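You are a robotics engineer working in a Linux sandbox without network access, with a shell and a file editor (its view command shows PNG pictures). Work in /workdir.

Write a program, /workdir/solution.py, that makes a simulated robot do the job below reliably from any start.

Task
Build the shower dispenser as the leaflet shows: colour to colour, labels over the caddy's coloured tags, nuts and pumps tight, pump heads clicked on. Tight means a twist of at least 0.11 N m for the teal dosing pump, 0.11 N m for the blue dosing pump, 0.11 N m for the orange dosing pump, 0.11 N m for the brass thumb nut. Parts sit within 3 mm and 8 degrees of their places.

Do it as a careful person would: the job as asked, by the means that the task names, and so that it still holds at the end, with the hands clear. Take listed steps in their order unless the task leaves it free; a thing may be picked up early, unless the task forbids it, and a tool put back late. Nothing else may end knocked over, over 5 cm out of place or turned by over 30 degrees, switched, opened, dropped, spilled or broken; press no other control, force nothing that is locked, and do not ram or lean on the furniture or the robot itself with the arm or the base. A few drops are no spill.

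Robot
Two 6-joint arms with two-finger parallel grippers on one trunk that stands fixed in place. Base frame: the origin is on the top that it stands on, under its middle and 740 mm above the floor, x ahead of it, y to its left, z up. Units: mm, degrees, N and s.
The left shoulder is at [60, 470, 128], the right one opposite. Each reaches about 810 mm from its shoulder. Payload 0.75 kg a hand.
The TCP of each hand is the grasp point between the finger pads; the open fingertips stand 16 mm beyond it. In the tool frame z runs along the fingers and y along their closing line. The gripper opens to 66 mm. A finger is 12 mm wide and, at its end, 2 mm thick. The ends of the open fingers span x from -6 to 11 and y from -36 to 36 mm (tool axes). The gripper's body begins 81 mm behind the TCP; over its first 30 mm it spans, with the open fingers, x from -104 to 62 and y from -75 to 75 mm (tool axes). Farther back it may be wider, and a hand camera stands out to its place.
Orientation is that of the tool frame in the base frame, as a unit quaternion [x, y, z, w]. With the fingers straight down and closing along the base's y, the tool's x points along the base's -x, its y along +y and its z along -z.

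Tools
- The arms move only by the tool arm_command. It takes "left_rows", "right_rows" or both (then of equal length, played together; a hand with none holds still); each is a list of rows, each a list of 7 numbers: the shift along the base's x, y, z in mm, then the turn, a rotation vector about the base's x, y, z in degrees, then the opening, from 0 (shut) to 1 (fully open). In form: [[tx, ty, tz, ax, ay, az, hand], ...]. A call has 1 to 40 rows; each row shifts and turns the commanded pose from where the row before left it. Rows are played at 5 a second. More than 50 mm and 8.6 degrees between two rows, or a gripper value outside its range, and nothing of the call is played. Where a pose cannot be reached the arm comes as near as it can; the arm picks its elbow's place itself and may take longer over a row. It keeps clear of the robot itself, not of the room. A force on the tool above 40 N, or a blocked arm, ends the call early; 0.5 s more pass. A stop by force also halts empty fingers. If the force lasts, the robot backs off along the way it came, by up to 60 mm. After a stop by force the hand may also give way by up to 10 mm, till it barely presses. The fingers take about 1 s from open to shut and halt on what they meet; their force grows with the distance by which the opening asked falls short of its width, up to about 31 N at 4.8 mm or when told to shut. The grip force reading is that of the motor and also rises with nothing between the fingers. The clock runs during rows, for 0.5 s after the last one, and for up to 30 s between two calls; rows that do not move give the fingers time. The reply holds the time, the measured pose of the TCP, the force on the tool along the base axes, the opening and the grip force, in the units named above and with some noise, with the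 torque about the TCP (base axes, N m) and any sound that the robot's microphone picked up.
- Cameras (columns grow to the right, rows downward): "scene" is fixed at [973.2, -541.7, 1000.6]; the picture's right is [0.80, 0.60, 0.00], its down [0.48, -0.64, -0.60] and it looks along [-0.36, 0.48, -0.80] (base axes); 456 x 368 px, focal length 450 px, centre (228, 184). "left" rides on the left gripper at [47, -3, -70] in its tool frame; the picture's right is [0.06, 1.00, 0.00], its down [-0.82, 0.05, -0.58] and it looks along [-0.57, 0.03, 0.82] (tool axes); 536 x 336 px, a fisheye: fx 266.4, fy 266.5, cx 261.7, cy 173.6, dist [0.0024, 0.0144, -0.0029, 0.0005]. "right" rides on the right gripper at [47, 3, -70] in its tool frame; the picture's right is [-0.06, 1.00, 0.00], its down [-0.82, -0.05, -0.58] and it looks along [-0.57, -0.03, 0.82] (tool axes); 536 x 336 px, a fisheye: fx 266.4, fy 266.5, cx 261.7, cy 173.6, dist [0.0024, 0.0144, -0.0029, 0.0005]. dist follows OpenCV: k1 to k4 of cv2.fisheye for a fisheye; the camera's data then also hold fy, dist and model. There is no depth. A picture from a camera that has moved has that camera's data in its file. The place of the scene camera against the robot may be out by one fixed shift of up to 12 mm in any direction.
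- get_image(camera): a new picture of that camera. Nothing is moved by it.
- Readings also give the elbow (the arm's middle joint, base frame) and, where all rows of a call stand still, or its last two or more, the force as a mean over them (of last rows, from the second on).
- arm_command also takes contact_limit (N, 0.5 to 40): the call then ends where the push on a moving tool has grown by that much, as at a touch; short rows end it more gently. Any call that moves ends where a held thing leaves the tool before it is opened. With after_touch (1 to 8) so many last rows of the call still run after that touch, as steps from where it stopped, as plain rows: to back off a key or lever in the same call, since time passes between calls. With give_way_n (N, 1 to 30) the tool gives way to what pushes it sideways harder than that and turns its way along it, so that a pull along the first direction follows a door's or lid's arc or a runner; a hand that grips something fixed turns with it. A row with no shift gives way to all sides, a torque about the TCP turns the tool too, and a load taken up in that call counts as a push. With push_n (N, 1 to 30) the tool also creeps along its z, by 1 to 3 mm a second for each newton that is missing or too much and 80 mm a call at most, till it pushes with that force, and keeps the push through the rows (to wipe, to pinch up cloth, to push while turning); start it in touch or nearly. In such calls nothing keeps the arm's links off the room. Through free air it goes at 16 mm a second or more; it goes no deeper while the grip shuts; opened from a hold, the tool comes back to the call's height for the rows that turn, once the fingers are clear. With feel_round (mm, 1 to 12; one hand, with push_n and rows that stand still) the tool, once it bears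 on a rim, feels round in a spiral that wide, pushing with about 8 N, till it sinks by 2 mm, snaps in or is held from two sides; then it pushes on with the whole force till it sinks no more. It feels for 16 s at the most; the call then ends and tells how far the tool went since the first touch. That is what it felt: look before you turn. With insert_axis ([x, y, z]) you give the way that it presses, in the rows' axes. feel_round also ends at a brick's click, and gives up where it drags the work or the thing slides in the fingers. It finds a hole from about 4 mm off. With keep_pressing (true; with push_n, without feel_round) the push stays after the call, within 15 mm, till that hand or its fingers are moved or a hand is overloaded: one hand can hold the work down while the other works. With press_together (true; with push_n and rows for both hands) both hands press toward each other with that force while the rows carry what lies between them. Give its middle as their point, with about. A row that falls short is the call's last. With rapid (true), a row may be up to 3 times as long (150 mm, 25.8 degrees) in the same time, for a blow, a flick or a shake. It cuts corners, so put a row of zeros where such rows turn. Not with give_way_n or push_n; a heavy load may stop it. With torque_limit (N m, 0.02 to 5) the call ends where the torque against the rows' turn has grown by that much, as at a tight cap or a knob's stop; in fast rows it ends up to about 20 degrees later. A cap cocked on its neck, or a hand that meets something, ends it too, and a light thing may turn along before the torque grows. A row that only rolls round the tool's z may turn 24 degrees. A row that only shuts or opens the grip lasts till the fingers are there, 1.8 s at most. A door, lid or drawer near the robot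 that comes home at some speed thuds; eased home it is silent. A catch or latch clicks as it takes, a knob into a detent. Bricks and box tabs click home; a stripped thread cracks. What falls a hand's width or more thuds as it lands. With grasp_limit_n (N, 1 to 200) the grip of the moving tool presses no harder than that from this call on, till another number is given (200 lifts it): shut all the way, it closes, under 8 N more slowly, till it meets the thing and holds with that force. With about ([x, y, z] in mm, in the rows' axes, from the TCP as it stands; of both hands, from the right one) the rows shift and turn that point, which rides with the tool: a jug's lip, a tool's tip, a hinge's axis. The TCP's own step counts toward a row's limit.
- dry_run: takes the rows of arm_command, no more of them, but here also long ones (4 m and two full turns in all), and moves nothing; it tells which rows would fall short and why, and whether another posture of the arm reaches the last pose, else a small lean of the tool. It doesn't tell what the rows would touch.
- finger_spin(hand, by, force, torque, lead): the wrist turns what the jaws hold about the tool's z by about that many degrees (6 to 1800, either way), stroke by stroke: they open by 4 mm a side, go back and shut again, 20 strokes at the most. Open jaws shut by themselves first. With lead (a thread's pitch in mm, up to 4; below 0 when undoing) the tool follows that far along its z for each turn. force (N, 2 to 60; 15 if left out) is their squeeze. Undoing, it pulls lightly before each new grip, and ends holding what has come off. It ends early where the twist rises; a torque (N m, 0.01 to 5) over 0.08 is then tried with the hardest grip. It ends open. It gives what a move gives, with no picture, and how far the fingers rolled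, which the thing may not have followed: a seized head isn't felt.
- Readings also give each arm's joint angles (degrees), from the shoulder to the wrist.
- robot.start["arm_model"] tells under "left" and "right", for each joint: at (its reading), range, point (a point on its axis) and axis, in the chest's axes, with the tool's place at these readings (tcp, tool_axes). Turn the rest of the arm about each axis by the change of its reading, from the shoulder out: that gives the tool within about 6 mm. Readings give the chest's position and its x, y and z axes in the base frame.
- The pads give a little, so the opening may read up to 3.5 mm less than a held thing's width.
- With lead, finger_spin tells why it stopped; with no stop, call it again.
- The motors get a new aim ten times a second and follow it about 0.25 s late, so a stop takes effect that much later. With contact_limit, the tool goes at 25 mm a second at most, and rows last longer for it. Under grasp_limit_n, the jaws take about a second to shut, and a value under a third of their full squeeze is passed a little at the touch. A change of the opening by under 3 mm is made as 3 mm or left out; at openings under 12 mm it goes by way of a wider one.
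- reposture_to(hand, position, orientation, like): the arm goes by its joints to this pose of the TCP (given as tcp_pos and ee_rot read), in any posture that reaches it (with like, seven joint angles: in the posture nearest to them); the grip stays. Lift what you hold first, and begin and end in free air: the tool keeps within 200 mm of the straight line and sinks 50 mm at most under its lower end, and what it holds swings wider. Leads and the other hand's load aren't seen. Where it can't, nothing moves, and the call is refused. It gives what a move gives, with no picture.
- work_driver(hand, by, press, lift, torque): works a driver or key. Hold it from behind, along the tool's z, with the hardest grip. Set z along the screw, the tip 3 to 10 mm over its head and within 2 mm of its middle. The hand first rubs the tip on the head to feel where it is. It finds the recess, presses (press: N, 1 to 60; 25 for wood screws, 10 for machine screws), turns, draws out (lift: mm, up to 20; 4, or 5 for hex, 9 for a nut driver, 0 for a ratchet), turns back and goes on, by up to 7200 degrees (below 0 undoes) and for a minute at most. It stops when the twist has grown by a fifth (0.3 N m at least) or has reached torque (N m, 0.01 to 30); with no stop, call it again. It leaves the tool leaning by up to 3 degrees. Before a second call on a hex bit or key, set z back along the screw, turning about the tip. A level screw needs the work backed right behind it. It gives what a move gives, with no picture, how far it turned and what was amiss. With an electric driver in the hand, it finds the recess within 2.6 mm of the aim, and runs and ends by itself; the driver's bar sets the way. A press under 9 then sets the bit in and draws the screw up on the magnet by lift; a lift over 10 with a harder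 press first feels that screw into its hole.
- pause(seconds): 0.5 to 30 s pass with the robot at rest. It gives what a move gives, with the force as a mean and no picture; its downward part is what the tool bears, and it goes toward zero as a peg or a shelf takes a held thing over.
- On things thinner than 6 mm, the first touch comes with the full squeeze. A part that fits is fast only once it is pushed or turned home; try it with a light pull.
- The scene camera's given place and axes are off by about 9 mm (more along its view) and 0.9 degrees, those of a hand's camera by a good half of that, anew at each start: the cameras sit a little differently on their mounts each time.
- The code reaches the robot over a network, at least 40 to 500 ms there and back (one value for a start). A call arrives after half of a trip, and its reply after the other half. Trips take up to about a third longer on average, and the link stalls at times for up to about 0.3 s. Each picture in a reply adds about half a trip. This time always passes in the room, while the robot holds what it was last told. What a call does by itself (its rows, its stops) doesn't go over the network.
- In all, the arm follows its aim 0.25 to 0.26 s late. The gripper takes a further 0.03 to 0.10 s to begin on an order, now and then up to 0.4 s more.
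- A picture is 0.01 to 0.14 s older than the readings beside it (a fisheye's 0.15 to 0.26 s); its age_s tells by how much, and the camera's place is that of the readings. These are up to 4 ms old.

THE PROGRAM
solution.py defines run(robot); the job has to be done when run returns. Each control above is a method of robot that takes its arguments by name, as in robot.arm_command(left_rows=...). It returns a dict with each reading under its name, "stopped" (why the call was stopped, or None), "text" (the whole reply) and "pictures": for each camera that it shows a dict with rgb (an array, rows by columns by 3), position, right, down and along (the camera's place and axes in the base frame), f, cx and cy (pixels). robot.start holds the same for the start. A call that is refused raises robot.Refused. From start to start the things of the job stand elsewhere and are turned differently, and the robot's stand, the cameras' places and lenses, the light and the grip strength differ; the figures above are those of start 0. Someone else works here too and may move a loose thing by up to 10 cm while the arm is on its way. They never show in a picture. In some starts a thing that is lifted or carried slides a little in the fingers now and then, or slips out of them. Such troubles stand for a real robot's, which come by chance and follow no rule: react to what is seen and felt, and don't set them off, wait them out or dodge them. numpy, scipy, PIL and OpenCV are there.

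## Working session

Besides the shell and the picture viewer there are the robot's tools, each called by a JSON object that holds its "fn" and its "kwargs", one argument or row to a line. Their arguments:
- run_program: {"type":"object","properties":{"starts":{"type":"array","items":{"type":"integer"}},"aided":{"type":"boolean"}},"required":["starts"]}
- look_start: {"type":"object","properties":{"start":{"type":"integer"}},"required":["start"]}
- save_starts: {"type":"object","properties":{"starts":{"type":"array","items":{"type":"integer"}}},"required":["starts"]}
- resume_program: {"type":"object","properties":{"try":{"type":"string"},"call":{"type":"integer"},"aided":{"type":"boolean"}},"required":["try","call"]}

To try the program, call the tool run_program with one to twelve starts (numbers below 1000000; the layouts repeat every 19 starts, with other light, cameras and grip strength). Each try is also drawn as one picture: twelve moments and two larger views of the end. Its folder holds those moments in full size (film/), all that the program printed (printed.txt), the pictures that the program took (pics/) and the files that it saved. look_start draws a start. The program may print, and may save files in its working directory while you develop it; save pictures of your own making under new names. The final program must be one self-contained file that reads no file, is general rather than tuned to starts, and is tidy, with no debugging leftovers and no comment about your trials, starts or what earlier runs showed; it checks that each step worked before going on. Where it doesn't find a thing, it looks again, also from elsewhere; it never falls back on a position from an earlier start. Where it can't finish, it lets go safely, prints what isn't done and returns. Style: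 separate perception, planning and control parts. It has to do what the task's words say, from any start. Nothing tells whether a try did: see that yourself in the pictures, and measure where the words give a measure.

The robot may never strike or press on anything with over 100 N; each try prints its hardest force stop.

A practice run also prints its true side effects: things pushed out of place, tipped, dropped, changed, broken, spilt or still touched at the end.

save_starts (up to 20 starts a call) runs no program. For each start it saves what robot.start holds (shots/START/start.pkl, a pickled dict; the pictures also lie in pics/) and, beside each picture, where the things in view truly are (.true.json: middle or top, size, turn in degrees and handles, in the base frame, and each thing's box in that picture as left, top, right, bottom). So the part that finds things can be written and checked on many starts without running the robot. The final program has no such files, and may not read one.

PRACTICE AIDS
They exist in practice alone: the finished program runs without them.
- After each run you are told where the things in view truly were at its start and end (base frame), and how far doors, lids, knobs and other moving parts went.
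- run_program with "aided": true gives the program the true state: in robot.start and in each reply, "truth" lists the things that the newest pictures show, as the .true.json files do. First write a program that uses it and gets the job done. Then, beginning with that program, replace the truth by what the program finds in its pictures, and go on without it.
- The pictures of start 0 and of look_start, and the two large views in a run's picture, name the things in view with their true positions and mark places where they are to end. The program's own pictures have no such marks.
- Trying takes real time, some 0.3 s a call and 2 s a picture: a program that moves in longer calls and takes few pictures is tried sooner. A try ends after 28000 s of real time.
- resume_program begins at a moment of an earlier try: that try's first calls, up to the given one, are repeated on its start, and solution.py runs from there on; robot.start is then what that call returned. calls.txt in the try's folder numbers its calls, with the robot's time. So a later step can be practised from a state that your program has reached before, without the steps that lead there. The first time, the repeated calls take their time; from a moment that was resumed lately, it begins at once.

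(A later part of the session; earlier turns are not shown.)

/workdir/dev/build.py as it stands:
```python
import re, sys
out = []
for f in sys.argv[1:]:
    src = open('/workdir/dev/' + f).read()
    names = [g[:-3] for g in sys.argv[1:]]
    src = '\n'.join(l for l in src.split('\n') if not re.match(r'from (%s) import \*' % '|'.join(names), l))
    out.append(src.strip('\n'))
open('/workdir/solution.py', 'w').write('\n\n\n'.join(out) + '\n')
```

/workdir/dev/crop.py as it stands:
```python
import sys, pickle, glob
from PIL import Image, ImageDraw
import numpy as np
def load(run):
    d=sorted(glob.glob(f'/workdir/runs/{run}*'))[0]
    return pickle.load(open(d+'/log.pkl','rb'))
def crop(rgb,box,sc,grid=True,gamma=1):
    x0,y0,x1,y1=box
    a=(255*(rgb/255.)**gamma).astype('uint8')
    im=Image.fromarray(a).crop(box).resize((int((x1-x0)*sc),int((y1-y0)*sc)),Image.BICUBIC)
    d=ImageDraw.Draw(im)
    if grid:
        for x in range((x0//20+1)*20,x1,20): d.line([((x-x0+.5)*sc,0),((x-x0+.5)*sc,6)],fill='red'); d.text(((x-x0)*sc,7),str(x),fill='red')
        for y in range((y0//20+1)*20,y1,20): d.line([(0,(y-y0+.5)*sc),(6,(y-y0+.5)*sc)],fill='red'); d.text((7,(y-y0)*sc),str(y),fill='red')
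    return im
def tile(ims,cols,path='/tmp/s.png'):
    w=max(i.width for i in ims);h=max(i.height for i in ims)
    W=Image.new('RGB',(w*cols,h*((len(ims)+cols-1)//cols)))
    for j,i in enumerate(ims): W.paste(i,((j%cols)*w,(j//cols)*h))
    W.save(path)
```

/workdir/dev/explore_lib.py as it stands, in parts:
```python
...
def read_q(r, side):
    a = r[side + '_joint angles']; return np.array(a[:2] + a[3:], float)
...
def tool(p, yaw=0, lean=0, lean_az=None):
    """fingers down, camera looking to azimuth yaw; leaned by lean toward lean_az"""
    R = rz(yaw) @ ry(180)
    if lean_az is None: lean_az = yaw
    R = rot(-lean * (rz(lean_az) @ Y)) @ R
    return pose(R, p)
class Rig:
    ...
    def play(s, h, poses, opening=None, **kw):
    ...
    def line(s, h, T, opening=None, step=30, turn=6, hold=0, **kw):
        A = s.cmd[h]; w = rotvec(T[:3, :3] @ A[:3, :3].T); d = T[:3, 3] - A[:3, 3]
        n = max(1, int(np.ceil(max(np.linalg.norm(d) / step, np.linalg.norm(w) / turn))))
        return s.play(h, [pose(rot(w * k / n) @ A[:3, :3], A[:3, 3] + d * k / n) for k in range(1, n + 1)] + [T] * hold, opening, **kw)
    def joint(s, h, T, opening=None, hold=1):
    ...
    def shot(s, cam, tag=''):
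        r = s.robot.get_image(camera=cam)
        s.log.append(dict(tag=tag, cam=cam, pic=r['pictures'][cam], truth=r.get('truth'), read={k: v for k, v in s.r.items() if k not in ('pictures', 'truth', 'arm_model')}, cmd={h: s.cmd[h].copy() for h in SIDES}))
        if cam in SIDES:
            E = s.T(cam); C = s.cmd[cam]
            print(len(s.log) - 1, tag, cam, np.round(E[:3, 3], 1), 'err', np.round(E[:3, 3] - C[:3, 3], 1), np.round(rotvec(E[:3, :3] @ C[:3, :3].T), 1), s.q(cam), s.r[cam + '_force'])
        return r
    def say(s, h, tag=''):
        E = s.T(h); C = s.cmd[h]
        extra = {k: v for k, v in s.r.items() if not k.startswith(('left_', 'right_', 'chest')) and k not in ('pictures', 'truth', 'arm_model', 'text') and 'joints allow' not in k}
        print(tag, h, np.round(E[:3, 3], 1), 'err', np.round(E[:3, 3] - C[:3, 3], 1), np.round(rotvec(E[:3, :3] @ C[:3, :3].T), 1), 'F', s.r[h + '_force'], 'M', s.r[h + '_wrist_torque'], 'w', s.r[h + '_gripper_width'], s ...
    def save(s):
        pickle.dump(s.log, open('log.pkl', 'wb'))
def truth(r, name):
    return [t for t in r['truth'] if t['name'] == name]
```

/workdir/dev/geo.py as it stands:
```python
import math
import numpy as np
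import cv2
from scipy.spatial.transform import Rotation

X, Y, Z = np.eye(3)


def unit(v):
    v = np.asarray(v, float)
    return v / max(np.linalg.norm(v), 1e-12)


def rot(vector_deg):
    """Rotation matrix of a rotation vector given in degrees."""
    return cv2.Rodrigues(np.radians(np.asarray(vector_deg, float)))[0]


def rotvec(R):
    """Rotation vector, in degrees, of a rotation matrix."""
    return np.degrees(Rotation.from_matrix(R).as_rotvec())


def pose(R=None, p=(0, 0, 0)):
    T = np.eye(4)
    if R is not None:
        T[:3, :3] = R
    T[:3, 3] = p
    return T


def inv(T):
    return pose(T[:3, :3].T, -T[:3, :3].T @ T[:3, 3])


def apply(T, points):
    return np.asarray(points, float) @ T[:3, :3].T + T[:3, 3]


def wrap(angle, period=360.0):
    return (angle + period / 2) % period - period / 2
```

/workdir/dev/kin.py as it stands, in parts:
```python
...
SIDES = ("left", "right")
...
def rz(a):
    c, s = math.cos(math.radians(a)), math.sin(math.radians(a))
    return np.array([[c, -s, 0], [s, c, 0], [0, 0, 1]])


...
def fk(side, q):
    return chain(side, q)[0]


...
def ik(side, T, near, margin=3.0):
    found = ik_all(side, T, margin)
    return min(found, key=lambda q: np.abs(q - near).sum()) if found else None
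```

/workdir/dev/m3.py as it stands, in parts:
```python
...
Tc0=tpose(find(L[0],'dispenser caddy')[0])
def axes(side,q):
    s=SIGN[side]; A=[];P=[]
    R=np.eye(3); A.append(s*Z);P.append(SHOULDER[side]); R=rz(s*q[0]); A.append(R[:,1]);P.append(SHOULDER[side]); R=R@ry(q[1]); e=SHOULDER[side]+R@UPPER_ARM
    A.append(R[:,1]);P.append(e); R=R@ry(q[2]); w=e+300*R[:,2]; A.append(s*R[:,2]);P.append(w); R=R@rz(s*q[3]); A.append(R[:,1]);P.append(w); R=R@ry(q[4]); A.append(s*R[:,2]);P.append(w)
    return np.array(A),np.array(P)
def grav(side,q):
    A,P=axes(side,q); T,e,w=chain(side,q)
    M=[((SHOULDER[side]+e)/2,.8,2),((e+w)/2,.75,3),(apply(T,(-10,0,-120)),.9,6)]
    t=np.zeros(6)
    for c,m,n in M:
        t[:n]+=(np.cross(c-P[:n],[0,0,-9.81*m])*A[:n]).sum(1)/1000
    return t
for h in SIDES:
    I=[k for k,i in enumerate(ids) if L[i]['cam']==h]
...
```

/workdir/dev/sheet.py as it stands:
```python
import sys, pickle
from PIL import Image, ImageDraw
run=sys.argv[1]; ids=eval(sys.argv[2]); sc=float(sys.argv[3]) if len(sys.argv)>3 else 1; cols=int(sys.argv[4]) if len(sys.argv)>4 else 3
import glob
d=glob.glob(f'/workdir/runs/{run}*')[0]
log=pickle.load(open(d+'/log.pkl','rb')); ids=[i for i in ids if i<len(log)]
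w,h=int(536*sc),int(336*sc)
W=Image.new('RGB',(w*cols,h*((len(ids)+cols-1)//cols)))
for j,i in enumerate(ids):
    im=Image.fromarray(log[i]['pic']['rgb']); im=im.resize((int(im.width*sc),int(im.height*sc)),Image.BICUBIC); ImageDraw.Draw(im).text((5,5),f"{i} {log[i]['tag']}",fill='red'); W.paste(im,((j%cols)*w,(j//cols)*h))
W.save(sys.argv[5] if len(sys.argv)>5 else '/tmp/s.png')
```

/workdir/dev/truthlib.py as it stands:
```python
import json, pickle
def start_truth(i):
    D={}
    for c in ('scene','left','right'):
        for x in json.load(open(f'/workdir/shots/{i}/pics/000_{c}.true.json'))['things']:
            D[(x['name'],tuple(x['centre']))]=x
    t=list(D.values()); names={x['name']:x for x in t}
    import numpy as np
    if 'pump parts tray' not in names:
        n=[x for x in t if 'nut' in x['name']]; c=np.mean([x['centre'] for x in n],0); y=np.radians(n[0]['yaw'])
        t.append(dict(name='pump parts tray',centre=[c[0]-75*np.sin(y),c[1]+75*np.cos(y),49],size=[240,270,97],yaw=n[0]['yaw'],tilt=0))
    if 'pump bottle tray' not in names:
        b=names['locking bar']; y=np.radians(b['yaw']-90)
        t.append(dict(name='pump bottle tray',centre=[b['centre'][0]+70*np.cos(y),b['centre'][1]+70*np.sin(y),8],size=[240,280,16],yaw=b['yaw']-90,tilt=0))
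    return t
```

```bash
cd /workdir/dev; cat > m4.py <<'E'
from meas import *
from explore_lib import read_q, read_T
exec(open('m3.py').read().split('for h in SIDES')[0].split('Tc0=')[1].split('\n',1)[1])
import matplotlib
E
cat > m4.py <<'E'
from meas import *
from explore_lib import read_q, read_T
src=open('m3.py').read(); exec(src[src.index('def axes'):src.index('for h in SIDES')])
for run in ('005','004'):
  L=load(run)
  for h in SIDES:
    rows=[];prev=None
    for i,l in enumerate(L):
        q=read_q(l['read'],h); qc=ik(h,l['cmd'][h],q,0)
        if qc is None: continue
        if prev is not None and np.abs(qc-prev).max()>1 and l['tag']!='push': rows.append((q-qc,qc-prev,grav(h,q),q))
        prev=qc
    e,d,g,q=[np.array(a) for a in zip(*rows)]
    print(run,h,len(e))
    for j in range(6):
        m=np.abs(d[:,j])>3
        if m.sum()<5: continue
        A=np.c_[np.sign(d[m,j]),g[m,j],np.ones(m.sum())]; x=np.linalg.lstsq(A,e[m,j],rcond=None)[0]
        print('  j',j,m.sum(),x,'res',(A@x-e[m,j]).std().round(3),'raw',e[:,j].std().round(2))
    if run=='005' and h=='right':
        for a,b,c in zip(e,d,g): print(a,b.round(0),c)
E
python3 m4.py
```

```text
005 left 24
  j 0 20 [-0.27  0.   -0.03] res 0.304 raw 0.47
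  j 1 21 [-0.67  0.21 -0.47] res 1.041 raw 1.12
  j 2 21 [ -0.62   7.89 -30.77] res 1.485 raw 1.64
  j 3 20 [-0.56  0.44 -0.09] res 0.77 raw 0.96
  j 4 22 [-0.25 -2.93  1.32] res 1.309 raw 1.39
  j 5 22 [ 0.09 -4.2   0.25] res 0.728 raw 0.72
005 right 32
  j 0 26 [-0.42  0.   -0.27] res 0.421 raw 0.56
  j 1 28 [-1.04  0.48 -2.54] res 1.197 raw 1.41
  j 2 31 [-0.76  0.68 -4.2 ] res 2.267 raw 2.36
  j 3 29 [-0.46  1.24  0.13] res 1.451 raw 1.53
  j 4 29 [-0.86 -0.06  2.19] res 1.633 raw 1.86
  j 5 32 [ -0.3  -17.71   0.72] res 1.07 raw 1.28
[-0.26 -0.75  1.18  0.2   0.13 -0.22] [ 23.  18.  -7.  34. -29.  19.] [ 0.    6.73  4.01 -0.3   0.22  0.05]
[ 0.01 -1.35  2.62 -0.09 -1.2  -0.22] [ 13.  27. -50. -23.  30.  41.] [ 0.    8.71  3.79 -0.05  0.15  0.02]
[-0.83  2.91 -5.94  1.52  3.65  0.68] [  1.  -4.  -7.  -6.  17. -56.] [ 0.    8.31  3.4  -0.04  0.12  0.01]
[ 0.86  3.79 -5.51 -1.32  5.11  1.22] [  -4.  -16.   29.   -0.  -38. -172.] [ 0.    7.64  3.86 -0.07  0.23 -0.02]
[ 0.89  1.33 -2.28 -4.16  1.79  3.6 ] [-16.  -7.  32.  42. -21. 313.] [ 0.    6.86  3.92 -0.39  0.12 -0.05]
[ 0.06  0.37 -0.36  1.13  1.62  0.84] [  -8.   14.  -22.   -7.   39. -200.] [ 0.    7.8   3.72 -0.5  -0.04  0.05]
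[-0.55  3.25 -6.28  1.71  5.1   0.17] [ 25.   9. -27. -36.   3.  -3.] [ 0.    8.68  3.73 -0.11  0.14 -0.  ]
[ 0.13 -0.4   0.53  0.01 -0.14  0.28] [-15.   4.  -6.  36.   8.  96.] [ 0.    8.66  3.67 -0.36  0.1   0.04]
[-0.46  1.28 -0.51  0.79  0.26  0.65] [  8.  -1.   1. -15.  -2. -14.] [ 0.    8.72  3.73 -0.23  0.12  0.03]
[-0.29  3.45 -4.21  1.1   3.79  1.13] [-11.  -9.  18.   1.  -7. -95.] [ 0.    8.3   3.74 -0.36  0.04  0.02]
[-0.53  3.34 -4.43  0.6   4.64 -0.07] [ 17.  -4.   6. -18. -19. -32.] [ 0.    8.18  3.91 -0.16  0.18 -0.02]
[ 0.05  0.45  0.14  0.45 -0.04 -0.64] [ -1.   3.  -3.   6.   4. 132.] [ 0.    8.25  3.99 -0.08  0.24  0.03]
[-0.25  2.5  -3.49 -0.85  4.46  0.9 ] [   0.  -10.   15.   -6.  -17. -177.] [ 0.    7.6   3.98 -0.11  0.23 -0.03]
[-0.13  3.51 -6.7   1.26  5.54  0.42] [ -7.  18. -32.   6.  37.  78.] [ 0.    8.68  3.64 -0.21  0.08  0.01]
[ 0.87  1.43 -1.65 -1.43  1.8   0.21] [-25. -23.  37. -11. -19. 196.] [0.   6.89 3.79 0.07 0.04 0.01]
[-0.13  1.28 -2.84  1.01  4.2  -0.91] [  -4.   -2.   21.   -3.  -19. -221.] [ 0.    6.58  3.67 -0.06  0.09 -0.01]
[-1.08  0.34 -1.23  1.48  1.57 -1.27] [  6.  14. -41.  -6.  45.  72.] [ 0.    7.77  3.68  0.08 -0.03 -0.01]
[ 0.81  0.03 -0.18 -1.82  1.2   1.21] [ -7. -20.  53.  12. -60. 127.] [0.   5.81 3.58 0.06 0.17 0.02]
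[-0.28  0.87 -1.22  0.6   2.7   0.98] [ -27.   28.  -39.   29.   55. -183.] [ 0.    8.12  3.39 -0.43 -0.27  0.05]
[-0.85  1.46 -1.59  1.48  2.49 -0.83] [ 19. -11.  11. -22. -17.  20.] [ 0.    7.53  3.59 -0.19 -0.07  0.02]
[-0.33  0.54  0.75 -0.05 -0.01 -0.56] [ -1.  -6.  -6.   8.   8. 102.] [ 0.    7.1   3.73 -0.14 -0.01  0.01]
[ 0.15 -1.81  2.53 -0.81 -0.96 -0.27] [ -5.  32. -32.   9.  21.  26.] [ 0.    8.94  3.46 -0.21 -0.26 -0.03]
[-1.05  1.75 -1.43  0.36  2.57  0.65] [   3.  -26.   41.   13.  -44. -140.] [ 0.    7.7   3.7  -0.46 -0.    0.03]
[-0.98  1.82 -2.01  0.65  3.54 -0.14] [  7.  -7.   6. -14. -14. -17.] [ 0.    7.28  3.83 -0.32  0.17 -0.01]
[-0.34  0.66 -1.06  0.46  2.66  0.17] [ -6.  17. -28.  11.  29.  13.] [ 0.    8.5   3.76 -0.48 -0.01  0.03]
[-0.24  1.68 -0.82  0.58  1.56 -0.05] [-5. -1. 11. 14. -3. 16.] [ 0.    8.36  3.62 -0.56 -0.11  0.06]
[-0.76 -0.91  2.02  0.87 -0.64 -0.28] [  1.   8. -18.  -2.  11.  61.] [ 0.    8.8   3.74 -0.52 -0.04  0.06]
[-1.17  1.47 -2.2   0.6   3.7   0.25] [  14.  -43.   52.  -23.  -25. -101.] [ 0.    5.34  3.73 -0.36  0.04 -0.  ]
[-0.34  0.68 -2.38 -3.68  3.15  4.  ] [-14.  -8.  29.  38. -17. -53.] [ 0.    3.94  3.29 -0.46 -0.19 -0.03]
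[-0.16  0.2  -1.51 -1.94  2.64  2.84] [  1.  20. -29. -16.  22. -24.] [ 0.    5.94  3.3  -0.47 -0.23 -0.05]
[-0.71  1.4  -2.31 -1.27  3.49  0.85] [  5.  -8.   8.  -6. -12.  30.] [ 0.    5.43  3.41 -0.43 -0.11 -0.03]
[ 0.29  0.66 -2.18 -3.49  2.63  3.77] [ -6.  -3.   9.  13.  -7. -31.] [ 0.    4.92  3.31 -0.44 -0.15 -0.05]
004 left 20
  j 0 17 [-0.18  0.   -0.19] res 0.264 raw 0.3
  j 1 14 [-0.34  0.58 -2.53] res 1.834 raw 1.82
  j 2 17 [  0.15  13.12 -50.56] res 2.112 raw 3.29
  j 3 5 [-0.04 -5.16  0.59] res 0.15 raw 0.5
  j 4 19 [-0.28 -9.38  2.31] res 1.751 raw 2.2
  j 5 20 [-0.14  4.72 -0.25] res 0.233 raw 0.27
004 right 10
  j 0 7 [0.07 0.   0.23] res 0.366 raw 0.44
  j 1 8 [-0.95  0.14 -0.35] res 0.327 raw 0.87
  j 2 9 [-0.89  1.59 -5.97] res 0.504 raw 1.09
  j 4 8 [-0.14 -2.88  0.65] res 0.625 raw 0.68
  j 5 9 [ 0.06 17.16  0.2 ] res 0.443 raw 0.45
```

```bash
cd /workdir/dev; cat > m4.py <<'E'
from meas import *
from explore_lib import read_q, read_T
src=open('m3.py').read(); exec(src[src.index('def axes'):src.index('for h in SIDES')])
for run in ('005','004'):
  L=load(run)
  for h in SIDES:
    rows=[];prev=None
    for i,l in enumerate(L):
        q=read_q(l['read'],h); qc=ik(h,l['cmd'][h],q,0)
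        if qc is None: continue
        if prev is not None and np.abs(qc-prev).max()>1 and l['tag']!='push': rows.append((q,qc-prev,grav(h,q),l['cmd'][h],l['read'][h+'_force'],l['read'][h+'_wrist_torque'],i))
        prev=qc
    if len(rows)<15: continue
    def res(x):
        o=[]
        for q,d,g,C,F,M,i in rows:
            qc=q-(x[6:12]*np.tanh(d/2)+x[12:18]*g)
            T=fk(h,qc); C2=pose(C[:3,:3]@rot(x[3:6]),C[:3,3]+x[:3])
            o.append(np.r_[T[:3,3]-C2[:3,3],3*rotvec(T[:3,:3]@C2[:3,:3].T)])
        return np.array(o)
    x=least_squares(lambda x:np.r_[res(x).ravel(),x*.1],np.zeros(18),loss='soft_l1').x
    print(run,h,x,res(x).std(0))
    if h=='right':
      for (q,d,g,C,F,M,i),r in zip(rows,res(x)):
        T=fk(h,q); print(i,T[:3,3]-C[:3,3],rotvec(T[:3,:3]@C[:3,:3].T),'res',r.round(1),F,M)
E
python3 m4.py
```

```text
005 left [-0.87  0.58  6.28  0.64 -0.8   0.03 -0.35 -0.68 -0.35 -0.13 -0.06 -0.37 -0.    0.18  0.08  0.63  0.95 -0.  ] [1.39 0.81 1.96 0.58 0.68 0.71]
005 right [-1.58 -1.18 12.42 -1.34 -0.7  -0.13 -0.29 -0.74 -0.43 -0.17 -0.05 -0.38 -0.    0.19  0.06  0.97  0.89  0.12] [0.92 1.59 2.79 0.6  0.75 0.54]
33 [-3.16 -4.2  -0.67] [-0.13  0.43 -0.05] res [-2.   1.  -3.2 -0.7  1.4  0.6] [-5.4, -3.2, -1.2] [-0.07, -0.04, 0.13]
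34 [-1.81 -2.16 -0.72] [-0.09 -0.02 -0.01] res [-1.8  1.  -0.4  0.2  0.1  0.2] [-7.2, -8.3, -4.2] [0.07, -0.03, 0.02]
35 [ 2.49 -1.9   2.16] [ 0.32  1.36 -0.52] res [-0.1 -3.8 13.3  3.  -2.8 -0.5] [-4.5, -4.7, -2.3] [0.06, 0.0, -0.03]
36 [-0.52  5.53 -8.73] [-3.01  1.86 -0.22] res [-0.7  1.3 -0.7  0.   0.1  0.3] [7.9, 8.4, 4.1] [-0.03, 0.09, -0.01]
37 [-0.5   2.29 -6.48] [-3.07  0.98  0.46] res [ 0.1  0.9 -0.3 -0.3 -0.2 -0.3] [5.7, 3.8, 0.7] [-0.1, -0.04, 0.11]
38 [-5.04  1.65  1.82] [0.39 2.07 0.35] res [-1.4  1.9 -0.6  0.1 -0.2  0.6] [-8.6, -2.9, -1.4] [0.06, -0.01, -0.07]
39 [-0.76 -0.16  0.97] [-0.37  2.59 -0.02] res [-0.9  3.   0.9  0.5  0.   0.7] [-0.5, 0.4, 0.8] [0.0, 0.08, -0.05]
40 [-1.71  0.47  1.17] [-0.07  0.17 -0.18] res [ 0.2  0.3  1.6 -0.1 -0.1  0.2] [-9.3, -5.9, -4.4] [0.02, -0.12, 0.01]
41 [ 2.9  -0.23 -8.61] [-0.22  1.46 -0.76] res [ 0.3  1.4 -0.7 -0.2  0.2  0.5] [10.2, 8.7, 3.4] [-0.09, 0.1, -0.02]
42 [ 1.36  1.04 -8.04] [-0.7   3.21  0.35] res [ 1.1 -0.3 -0.1  0.1  0.3 -0.1] [10.8, 6.3, 1.9] [-0.09, 0.05, -0.03]
43 [ 2.73 -1.33 -9.59] [-2.11  2.86  0.06] res [ 0.5  0.  -1.  -0.1 -0.6  0.7] [7.6, 8.2, 2.1] [-0.01, 0.06, -0.05]
44 [-1.34  1.51 -4.91] [-0.1   0.49  0.69] res [ 1.4  3.6 -4.2 -0.2  0.6  0.7] [4.5, 4.0, 1.3] [-0.1, 0.01, 0.09]
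45 [ 3.18 -3.21 -7.93] [-2.81  2.19 -0.7 ] res [ 2.8 -4.1 -0.  -0.1 -0.7 -1.2] [2.8, 2.9, -0.4] [0.08, -0.03, -0.1]
46 [-2.89  0.42  1.14] [-0.7   2.4   0.86] res [-0.3  0.4  0.8 -0.   0.2 -0.1] [-9.7, -6.6, -4.1] [-0.02, -0.05, 0.05]
47 [ 0.65  2.63 -3.4 ] [-1.72  1.2   0.63] res [-0.1 -0.1  0.2 -0.3 -0.   0.2] [7.3, 2.7, 1.7] [0.06, -0.05, 0.08]
48 [-0.85  1.77  3.22] [0.38 2.75 0.28] res [ 0.8  0.4  4.  -0.3 -1.   0.6] [2.8, 2.4, 0.3] [0.0, -0.1, -0.07]
49 [-1.13 -4.06  2.98] [1.45 1.25 0.14] res [ 0.5 -1.2 -0.4 -0.1 -0.2  0.2] [-8.6, -2.4, -3.3] [0.12, -0.05, 0.08]
50 [-3.32  1.27 -0.6 ] [-1.4   0.89  0.46] res [-1.2  0.5  0.2  0.4  0.4  0.1] [5.8, 1.8, -0.1] [0.01, 0.07, 0.07]
51 [-3.75 -0.34  2.65] [1.3  2.13 0.25] res [-0.1 -0.7  0.2  0.3  0.4  0.5] [-7.8, 3.1, -0.2] [-0.1, 0.03, -0.05]
52 [-1.21 -1.59 -2.05] [1.7  2.14 0.04] res [ 0.   2.   1.7  0.5 -0.5 -0.1] [7.7, 0.7, 0.1] [0.03, 0.04, 0.08]
53 [-1.85 -2.72 -8.04] [0.01 1.11 0.2 ] res [-0.2 -1.1 -0.6  0.2  0.1  0.4] [0.0, -1.1, -2.9] [-0.06, -0.07, 0.04]
54 [-3.69 -0.08  3.52] [-0.73 -0.18 -0.01] res [-0.3 -0.7  2.5 -0.3 -0.  -0.5] [-12.3, 1.6, -1.9] [-0.06, -0.13, 0.06]
55 [-0.85 -6.4  -6.6 ] [ 1.04  2.63 -0.1 ] res [ 0.2 -1.3  0.3  0.1  0.5 -0.7] [8.9, -0.3, -1.2] [-0.03, 0.11, -0.02]
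56 [-0.86 -4.25 -6.26] [0.83 3.   0.44] res [-0.  -0.2 -0.5 -0.1 -0.1  0.4] [8.4, -0.4, -1.4] [0.06, 0.09, -0.02]
57 [-4.91 -1.29  0.76] [0.67 1.81 1.06] res [-0.9 -1.1  1.1 -0.1  0.  -0.3] [-9.4, 0.7, -1.6] [-0.07, -0.11, 0.02]
58 [-1.58 -0.15 -8.46] [1.1  1.69 0.79] res [ 0.5 -0.1 -2.6  0.3  0.9 -0.2] [9.7, -1.1, -0.9] [-0.06, 0.01, 0.1]
59 [-1.91 -4.84  0.61] [ 0.9   0.39 -1.16] res [ 1.  -2.2  1.   0.4 -0.2 -1.5] [-10.5, 0.4, -2.2] [-0.01, -0.07, 0.03]
60 [ 0.59 -4.21  1.97] [0.65 2.81 0.03] res [-0.5 -0.9  0.6  0.8 -0.1 -0.4] [5.5, 0.3, 1.1] [0.07, 0.09, -0.02]
61 [-0.79 -0.86  3.61] [-0.05  2.6   1.42] res [ 0.5 -0.3 -0.  -0.2  0.8 -0.3] [4.4, -0.3, 0.6] [-0.01, 0.06, 0.02]
62 [-3.48 -3.51  3.57] [-0.83  2.56  0.37] res [ 0.2 -0.7 -2.5  0.1  1.6 -0.7] [-4.9, 0.6, -0.9] [0.05, -0.03, -0.15]
63 [ 0.5  -4.06  0.85] [-0.03  2.22  1.23] res [ 0.3 -0.3 -0.2  0.7 -0.6  0.4] [5.6, -1.0, -0.2] [0.04, 0.0, 0.07]
64 [-1.54  0.29  1.55] [-0.78  2.61  1.2 ] res [-0.2  0.8 -0.2 -0.  -0.3 -0. ] [5.4, 0.0, -0.1] [-0.01, 0.09, -0.02]
004 left [ 0.87 -0.67  6.48  0.45 -1.1  -0.01 -0.19 -0.58 -0.45 -0.14 -0.03 -0.34 -0.    0.1   0.18 -1.    0.88 -2.36] [1.18 1.54 2.73 0.6  0.55 0.56]
```

```bash
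cd /workdir/dev; python3 sheet.py 004 "[0,1,2,4,5,7]" 0.75 3 /tmp/s.png
```

```text
(no output)
```

View /tmp/s.png

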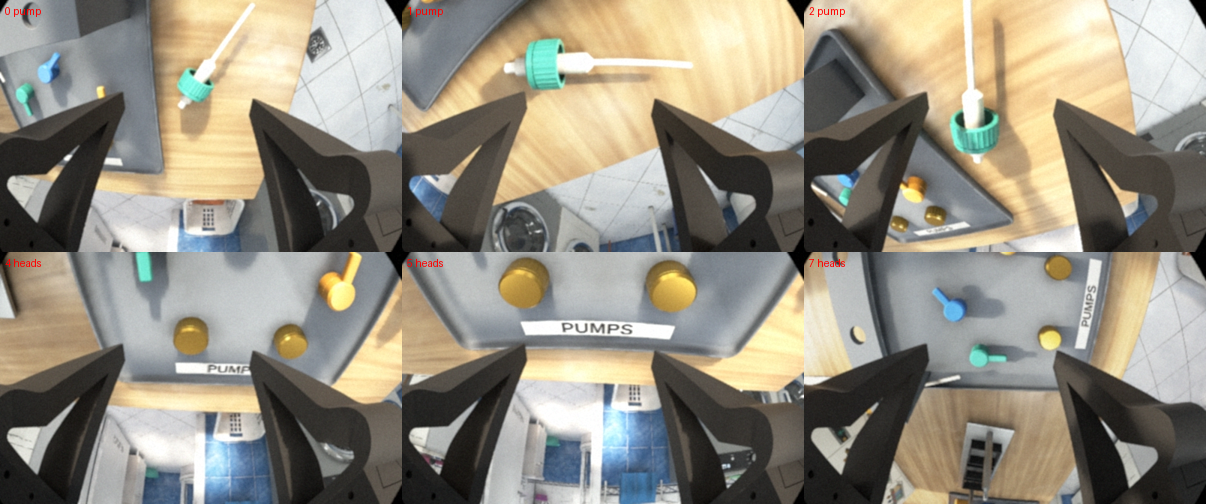

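```bash
cd /workdir/dev; python3 - <<'E'
from truthlib import *
for t in start_truth(8): print(t['name'],t['centre'],t['yaw'],t['tilt'])
import pickle
st=pickle.load(open('/workdir/shots/8/start.pkl','rb')); print(st['left_tcp_pos'],st['right_tcp_pos']); print([k for k in st])
E
cat > e3.py <<'E'
from explore_lib import *
CAMT = pose(np.array([[0,-0.817,-0.574],[1,0,0],[0,-0.574,0.819]]), (47,0,-70))
class Spy:
    def __init__(s, robot): s.robot=robot; s.start=robot.start; s.calls=[]; s.tag=''
    def __getattr__(s, name):
        def call(**kw):
            r=getattr(s.robot,name)(**kw)
            if name!='get_image': s.calls.append((s.tag,name,kw,{k:v for k,v in r.items() if k not in ('pictures','truth')}))
            return r
        return call
def hand_pts(T):
    P=[]
    for z,x0,x1,y in [(16,-6,11,37),(-10,-12,16,48),(-45,-18,25,65),(-81,-45,62,75),(-140,-45,62,75),(-200,-40,40,45),(-245,-40,40,45)]:
        for x in np.linspace(x0,x1,4):
            for yy in np.linspace(-y,y,7): P.append((x,yy,z))
    for z in (-81,-135):
        for x in (-104,-75):
            for y in (-25,0,25): P.append((x,y,z))
    P.append((60,0,-55))
    return apply(T,P)
def boxes(r):
    B=[]
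    for t in r['truth']:
        if t['tilt']>10: B.append((pose(None,t['centre']),np.array([70,70,8])))
        elif 'parts tray' in t['name']: B.append((pose(rz(t['yaw']),t['centre'])@pose(None,(0,88,0)),np.array([110,25,49])))
        else: B.append((pose(rz(t['yaw']),t['centre']),np.array(t['size'])/2))
    return B
def clear(T,B,m):
    P=hand_pts(T)
    if P[:,2].min()<m: return False
    for Tb,h in B:
        if np.any(np.all(np.abs(apply(inv(Tb),P))<h+m,axis=1)): return False
    return True
def run(robot):
    robot=Spy(robot); g = Rig(robot); rng=np.random.default_rng(1)
    B=boxes(robot.start); st=robot.start
    def go(h,T):
        q0=g.q(h); q1=ik(h,T,q0,8)
        if q1 is None or abs(q1[3])>100 or q1[4]<15: return False
        if not all(clear(fk(h,q0+(q1-q0)*s),B,20 if s>0.15 else 5) for s in np.linspace(0.05,1,20)): return False
        g.joint(h,T); return True
    def views(h,name,n,dist,k=0,dz=0):
        c=np.array(truth(st,name)[k]['centre'])+dz*Z; done=0
        for _ in range(4000):
            R=tool((0,0,0),rng.uniform(-180,180),rng.uniform(0,50),rng.uniform(-180,180))
            C=R@CAMT
            d=rng.uniform(*dist); aim=unit(C[:3,2]-rng.uniform(0.0,0.35)*C[:3,1])
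            R[:3,3]=c-aim*d-C[:3,3]
            if go(h,R):
                g.shot(h,name); done+=1
                if done==n: return
        print('few',name,done)
    def step(h,d,w=(0,0,0),**kw):
        g.play(h,[pose(rot(w)@g.cmd[h][:3,:3],g.cmd[h][:3,3]+d)],**kw)
    try:
        L='left';R='right'
        g.line(R,tool((340,-100,300),0)); g.joint(R,tool((400,-400,250),0))
        g.joint(L,tool((400,120,200),-45))
        for h in (L,):
            robot.tag='creep'
            for s in (0.5,1,3): g.r=robot.pause(seconds=s)
            for ax,name,s in ((Z,'z',2.5),(X,'x',1.5),(Y,'y',1.5)):
                robot.tag=name
                for sg in [-1]*8+[1]*8: step(h,ax*s*sg)
            robot.tag='fine'
            for sg in [1]*6: step(h,Y*.3*sg)
            robot.tag='roll'
            for sg in [-1]*5+[1]*5: step(h,0*X,Z*.3*sg)
            robot.tag='rnd'
            for k in range(20): step(h,rng.normal(0,6,3),rng.normal(0,1,3))
        robot.tag='touch'
        g.joint(L,tool((400,-300+490,200),-45),0); 
        g.joint(R,tool((300,-560,60),0),0)
        g.line(R,tool((300,-560,-10),0),step=5,contact_limit=5); g.say(R,'touch'); print(g.r['text'])
        g.r=robot.pause(seconds=1); g.say(R,'pause')
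        for k in range(3): step(R,0*X); g.say(R,'zero')
        for k in range(6): step(R,3*Z); g.say(R,'up')
        for k in range(10): step(R,-3*Z); g.say(R,'down')
        g.line(R,tool((300,-560,150),0),1)
        robot.tag='views'
        g.joint(L,tool((400,400,250),0),1)
        g.joint(R,tool((400,-400,250),0),1)
        views(L,'teal pump head',6,(100,130))
        views(L,'brass thumb nut',5,(100,130))
        views(L,'orange dosing pump',6,(110,150))
        g.line(L,pose(g.cmd[L][:3,:3],g.cmd[L][:3,3]+[0,0,120]))
        g.joint(L,tool((400,400,250),0))
        views(R,'blue pump bottle',6,(110,150),dz=40)
        g.line(R,pose(g.cmd[R][:3,:3],g.cmd[R][:3,3]+[0,0,60]))
    finally:
        g.save(); pickle.dump(robot.calls,open('calls.pkl','wb'))
E
python3 build.py geo.py kin.py explore_lib.py e3.py
```

```text
dispenser caddy [449.0, -5.0, 64.0] 77.0 0
teal pump bottle [612.0, -295.0, 65.0] 82.0 0
blue pump bottle [531.0, -284.0, 65.0] 82.0 0
orange pump bottle [450.0, -272.0, 65.0] 82.0 0
locking bar [526.0, -404.0, 19.0] 172.0 0
teal dosing pump [684.0, 80.0, 15.0] 77.0 88
teal pump head [530.0, 260.0, 13.0] 92.0 0
blue dosing pump [653.0, 395.0, 19.0] -25.0 88
blue pump head [474.0, 358.0, 13.0] -18.0 0
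orange dosing pump [538.0, 449.0, 15.0] 44.0 88
orange pump head [525.0, 392.0, 13.0] 92.0 0
brass thumb nut [598.0, 288.0, 12.0] 92.0 0
brass thumb nut [596.0, 368.0, 12.0] 92.0 0
dispenser leaflet [191.0, -53.0, 133.0] 97.0 0
pump parts tray [522.0, 326.0, 49.0] 92.0 0
pump bottle tray [np.float64(535.7421170672046), np.float64(-334.68123518809006), 8] 82.0 0
[308.2, 283.9, 291.0] [286.0, -12.9, 215.6]
['stopped', 'text', 'time', 'left_tcp_pos', 'left_ee_rot', 'left_force', 'left_wrist_torque', 'left_gripper_width', 'left_finger_force', 'left_joint angles', 'left_elbow', 'right_tcp_pos', 'right_ee_rot', 'right_force', 'right_wrist_torque', 'right_gripper_width', 'right_finger_force', 'right_joint angles', 'right_elbow', 'chest position', 'chest axes', 'pictures', 'arm_model']
```

```bash
cd /workdir/dev; sed -i 's/(300,-560,/(310,-400,/g; s/g.joint(L,tool((400,-300+490,200),-45),0); //' e3.py; sed -i 's/g.joint(R,tool((310,-400,60),0),0)/g.joint(R,tool((310,-400,200),0),0); g.line(R,tool((310,-400,60),0))/' e3.py; python3 build.py geo.py kin.py explore_lib.py e3.py; python3 -c "import ast;ast.parse(open('/workdir/solution.py').read())"
```

```text
(no output)
```

{"fn": "run_program", "kwargs": {
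  "starts": [8],
  "aided": true
}}

```text
start 8: the program ran to its end; ended at 179 s after 141 calls; force stops 1, the hardest at 41 N; side effects: none; picture: runs/006_start8/film.png
truly, at the start (base frame, mm): dispenser caddy middle [449.0, -5.0, 64.0], turned 77.0 degrees; teal pump bottle middle [612.0, -295.0, 65.0], turned 82.0 degrees; blue pump bottle middle [531.0, -284.0, 65.0], turned 82.0 degrees; orange pump bottle middle [450.0, -272.0, 65.0], turned 82.0 degrees; locking bar middle [526.0, -404.0, 19.0], turned 172.0 degrees; teal dosing pump middle [684.0, 80.0, 15.0], turned 77.0 degrees; teal pump head middle [530.0, 260.0, 13.0], turned 92.0 degrees; blue dosing pump middle [653.0, 395.0, 19.0], turned -25.0 degrees; blue pump head middle [474.0, 358.0, 13.0], turned -18.0 degrees; orange dosing pump middle [538.0, 449.0, 15.0], turned 44.0 degrees; orange pump head middle [525.0, 392.0, 13.0], turned 92.0 degrees; brass thumb nut middle [598.0, 288.0, 12.0], turned 92.0 degrees; brass thumb nut middle [596.0, 368.0, 12.0], turned 92.0 degrees; dispenser leaflet middle [191.0, -53.0, 133.0], turned 97.0 degrees; pump parts tray middle [522.0, 326.0, 49.0], turned 92.0 degrees
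truly, at the end (base frame, mm): dispenser caddy middle [449.0, -5.0, 64.0], turned 77.0 degrees; teal pump bottle middle [612.0, -295.0, 65.0], turned 82.0 degrees; blue pump bottle middle [531.0, -284.0, 65.0], turned 82.0 degrees; orange pump bottle middle [450.0, -272.0, 65.0], turned 82.0 degrees; locking bar middle [526.0, -404.0, 19.0], turned 172.0 degrees; teal dosing pump middle [684.0, 80.0, 15.0], turned 77.0 degrees; teal pump head middle [530.0, 260.0, 13.0], turned 92.0 degrees; blue dosing pump middle [653.0, 395.0, 19.0], turned -25.0 degrees; blue pump head middle [474.0, 358.0, 13.0], turned -18.0 degrees; orange dosing pump middle [538.0, 449.0, 15.0], turned 44.0 degrees; orange pump head middle [525.0, 392.0, 13.0], turned 92.0 degrees; brass thumb nut middle [598.0, 288.0, 12.0], turned 92.0 degrees; brass thumb nut middle [596.0, 368.0, 12.0], turned 92.0 degrees; pump bottle tray middle [536.0, -335.0, 8.0], turned 82.0 degrees; pump parts tray middle [522.0, 326.0, 49.0], turned 92.0 degrees; dispenser leaflet middle [191.0, -53.0, 133.0], turned 97.0 degrees
 -0.5 -0. ] F [-3.1, -0.9, 13.5] M [-0.05, 0.15, 0.02] w 0.0 18.9 {'stopped': None, 'time': 109.9}
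down right [ 313.1 -401.5   15.6] err [2.7 0.5 8.4] [-0.1 -0.6 -0. ] F [-5.2, -0.7, 25.5] M [-0.1, 0.33, 0.0] w 0.0 18.7 {'stopped': None, 'time': 110.8}
STOP stopped in row 1 (right hand): the force on the tool passed its limit at 41 N (the readings are from after the stop); the commanded pose is now the measured one
down right [ 313.2 -398.7   16.5] err [0. 0. 0.] [0. 0. 0.] F [0.7, 1.7, 2.6] M [0.0, 0.01, 0.04] w 9.2 0.2 {'stopped': 'stopped in row 1 (right hand): the force on the tool passed its limit at 41 N (the readings are from after the stop); the commanded pose is now the measured one', 'time': 112.1, 'stops so far': '1, the hardest at 41 N', 'stopped in row 1 (right hand)': 'the force on the tool passed its limit at 41 N (the readings are from after the stop); the commanded pose is now the measured one'}
0 teal pump head left [532.7 265.5  65.5] err [-4.2  1.6  1. ] [ 0.4 -0.  -0.3] [22.3 37.6 64.8  2.9 80.  48.9] [-7.3, 3.6, 0.7]
1 teal pump head left [533.4 258.6  61.2] err [-4.   1.7 -0.2] [-0.1 -0.2  0.1] [24.6 42.9 56.2 -1.4 88.2 43. ] [-9.1, 3.8, -1.6]
2 teal pump head left [525.5 260.2  50.3] err [ -3.9  -2.  -11. ] [-0.2  0.9  0.1] [22.4 39.5 64.6  4.8 81.  18.5] [9.4, -3.9, -0.3]
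few teal pump head 3
few brass thumb nut 0
3 orange dosing pump left [530.6 457.6  78.2] err [-3.3 -3.1 -7.5] [-1.3  1.   0.1] [ -3.1  25.1  84.4  11.5  69.4 -19.7] [7.7, 0.5, 0.0]
4 orange dosing pump left [552.4 439.   72.7] err [-5.9  1.3 -1. ] [ 1.9  0.9 -0.3] [ -2.8  33.5  72.2  16.3  78.9 114.9] [-6.9, 0.3, -1.1]
5 orange dosing pump left [552.  428.1  81.5] err [-3.7 -0.2 -0.7] [-0.7 -0.1  0.1] [ 10.4  42.7  55.  -14.   98.   29.6] [-9.4, 2.6, -1.1]
6 orange dosing pump left [539.2 441.9  66.6] err [-3.  -3.8 -7.8] [-0.3  0.4 -1. ] [ 4.  32.7 73.4 -1.7 79.8 35.8] [9.1, 0.1, 0.4]
7 orange dosing pump left [542.9 469.1  67. ] err [-5.6 -3.5 -8.9] [-0.3  3.8 -0.4] [  -1.9   32.3   74.     5.    78.3 -121.4] [4.6, -0.1, -1.6]
8 orange dosing pump left [531.3 457.8  72.6] err [-3.9  1.4 -5.7] [-1.   0.4 -0.3] [-1.9 26.7 82.6  8.4 71.1  0.7] [4.0, 0.6, -1.9]
9 blue pump bottle right [ 539.7 -295.4  165.1] err [ 1.7 -5.6 -7.6] [-1.2  1.2 -0.2] [ 17.5  37.8  45.6   6.6 102.  105.2] [-9.8, -2.5, -3.9]
10 blue pump bottle right [ 524.  -297.9  156.3] err [  4.7  -5.3 -15. ] [-0.2  1.6 -0.9] [ 20.7  27.9  63.8  -0.9  87.7 -23.5] [5.8, 2.3, 0.1]
few blue pump bottle 2
```

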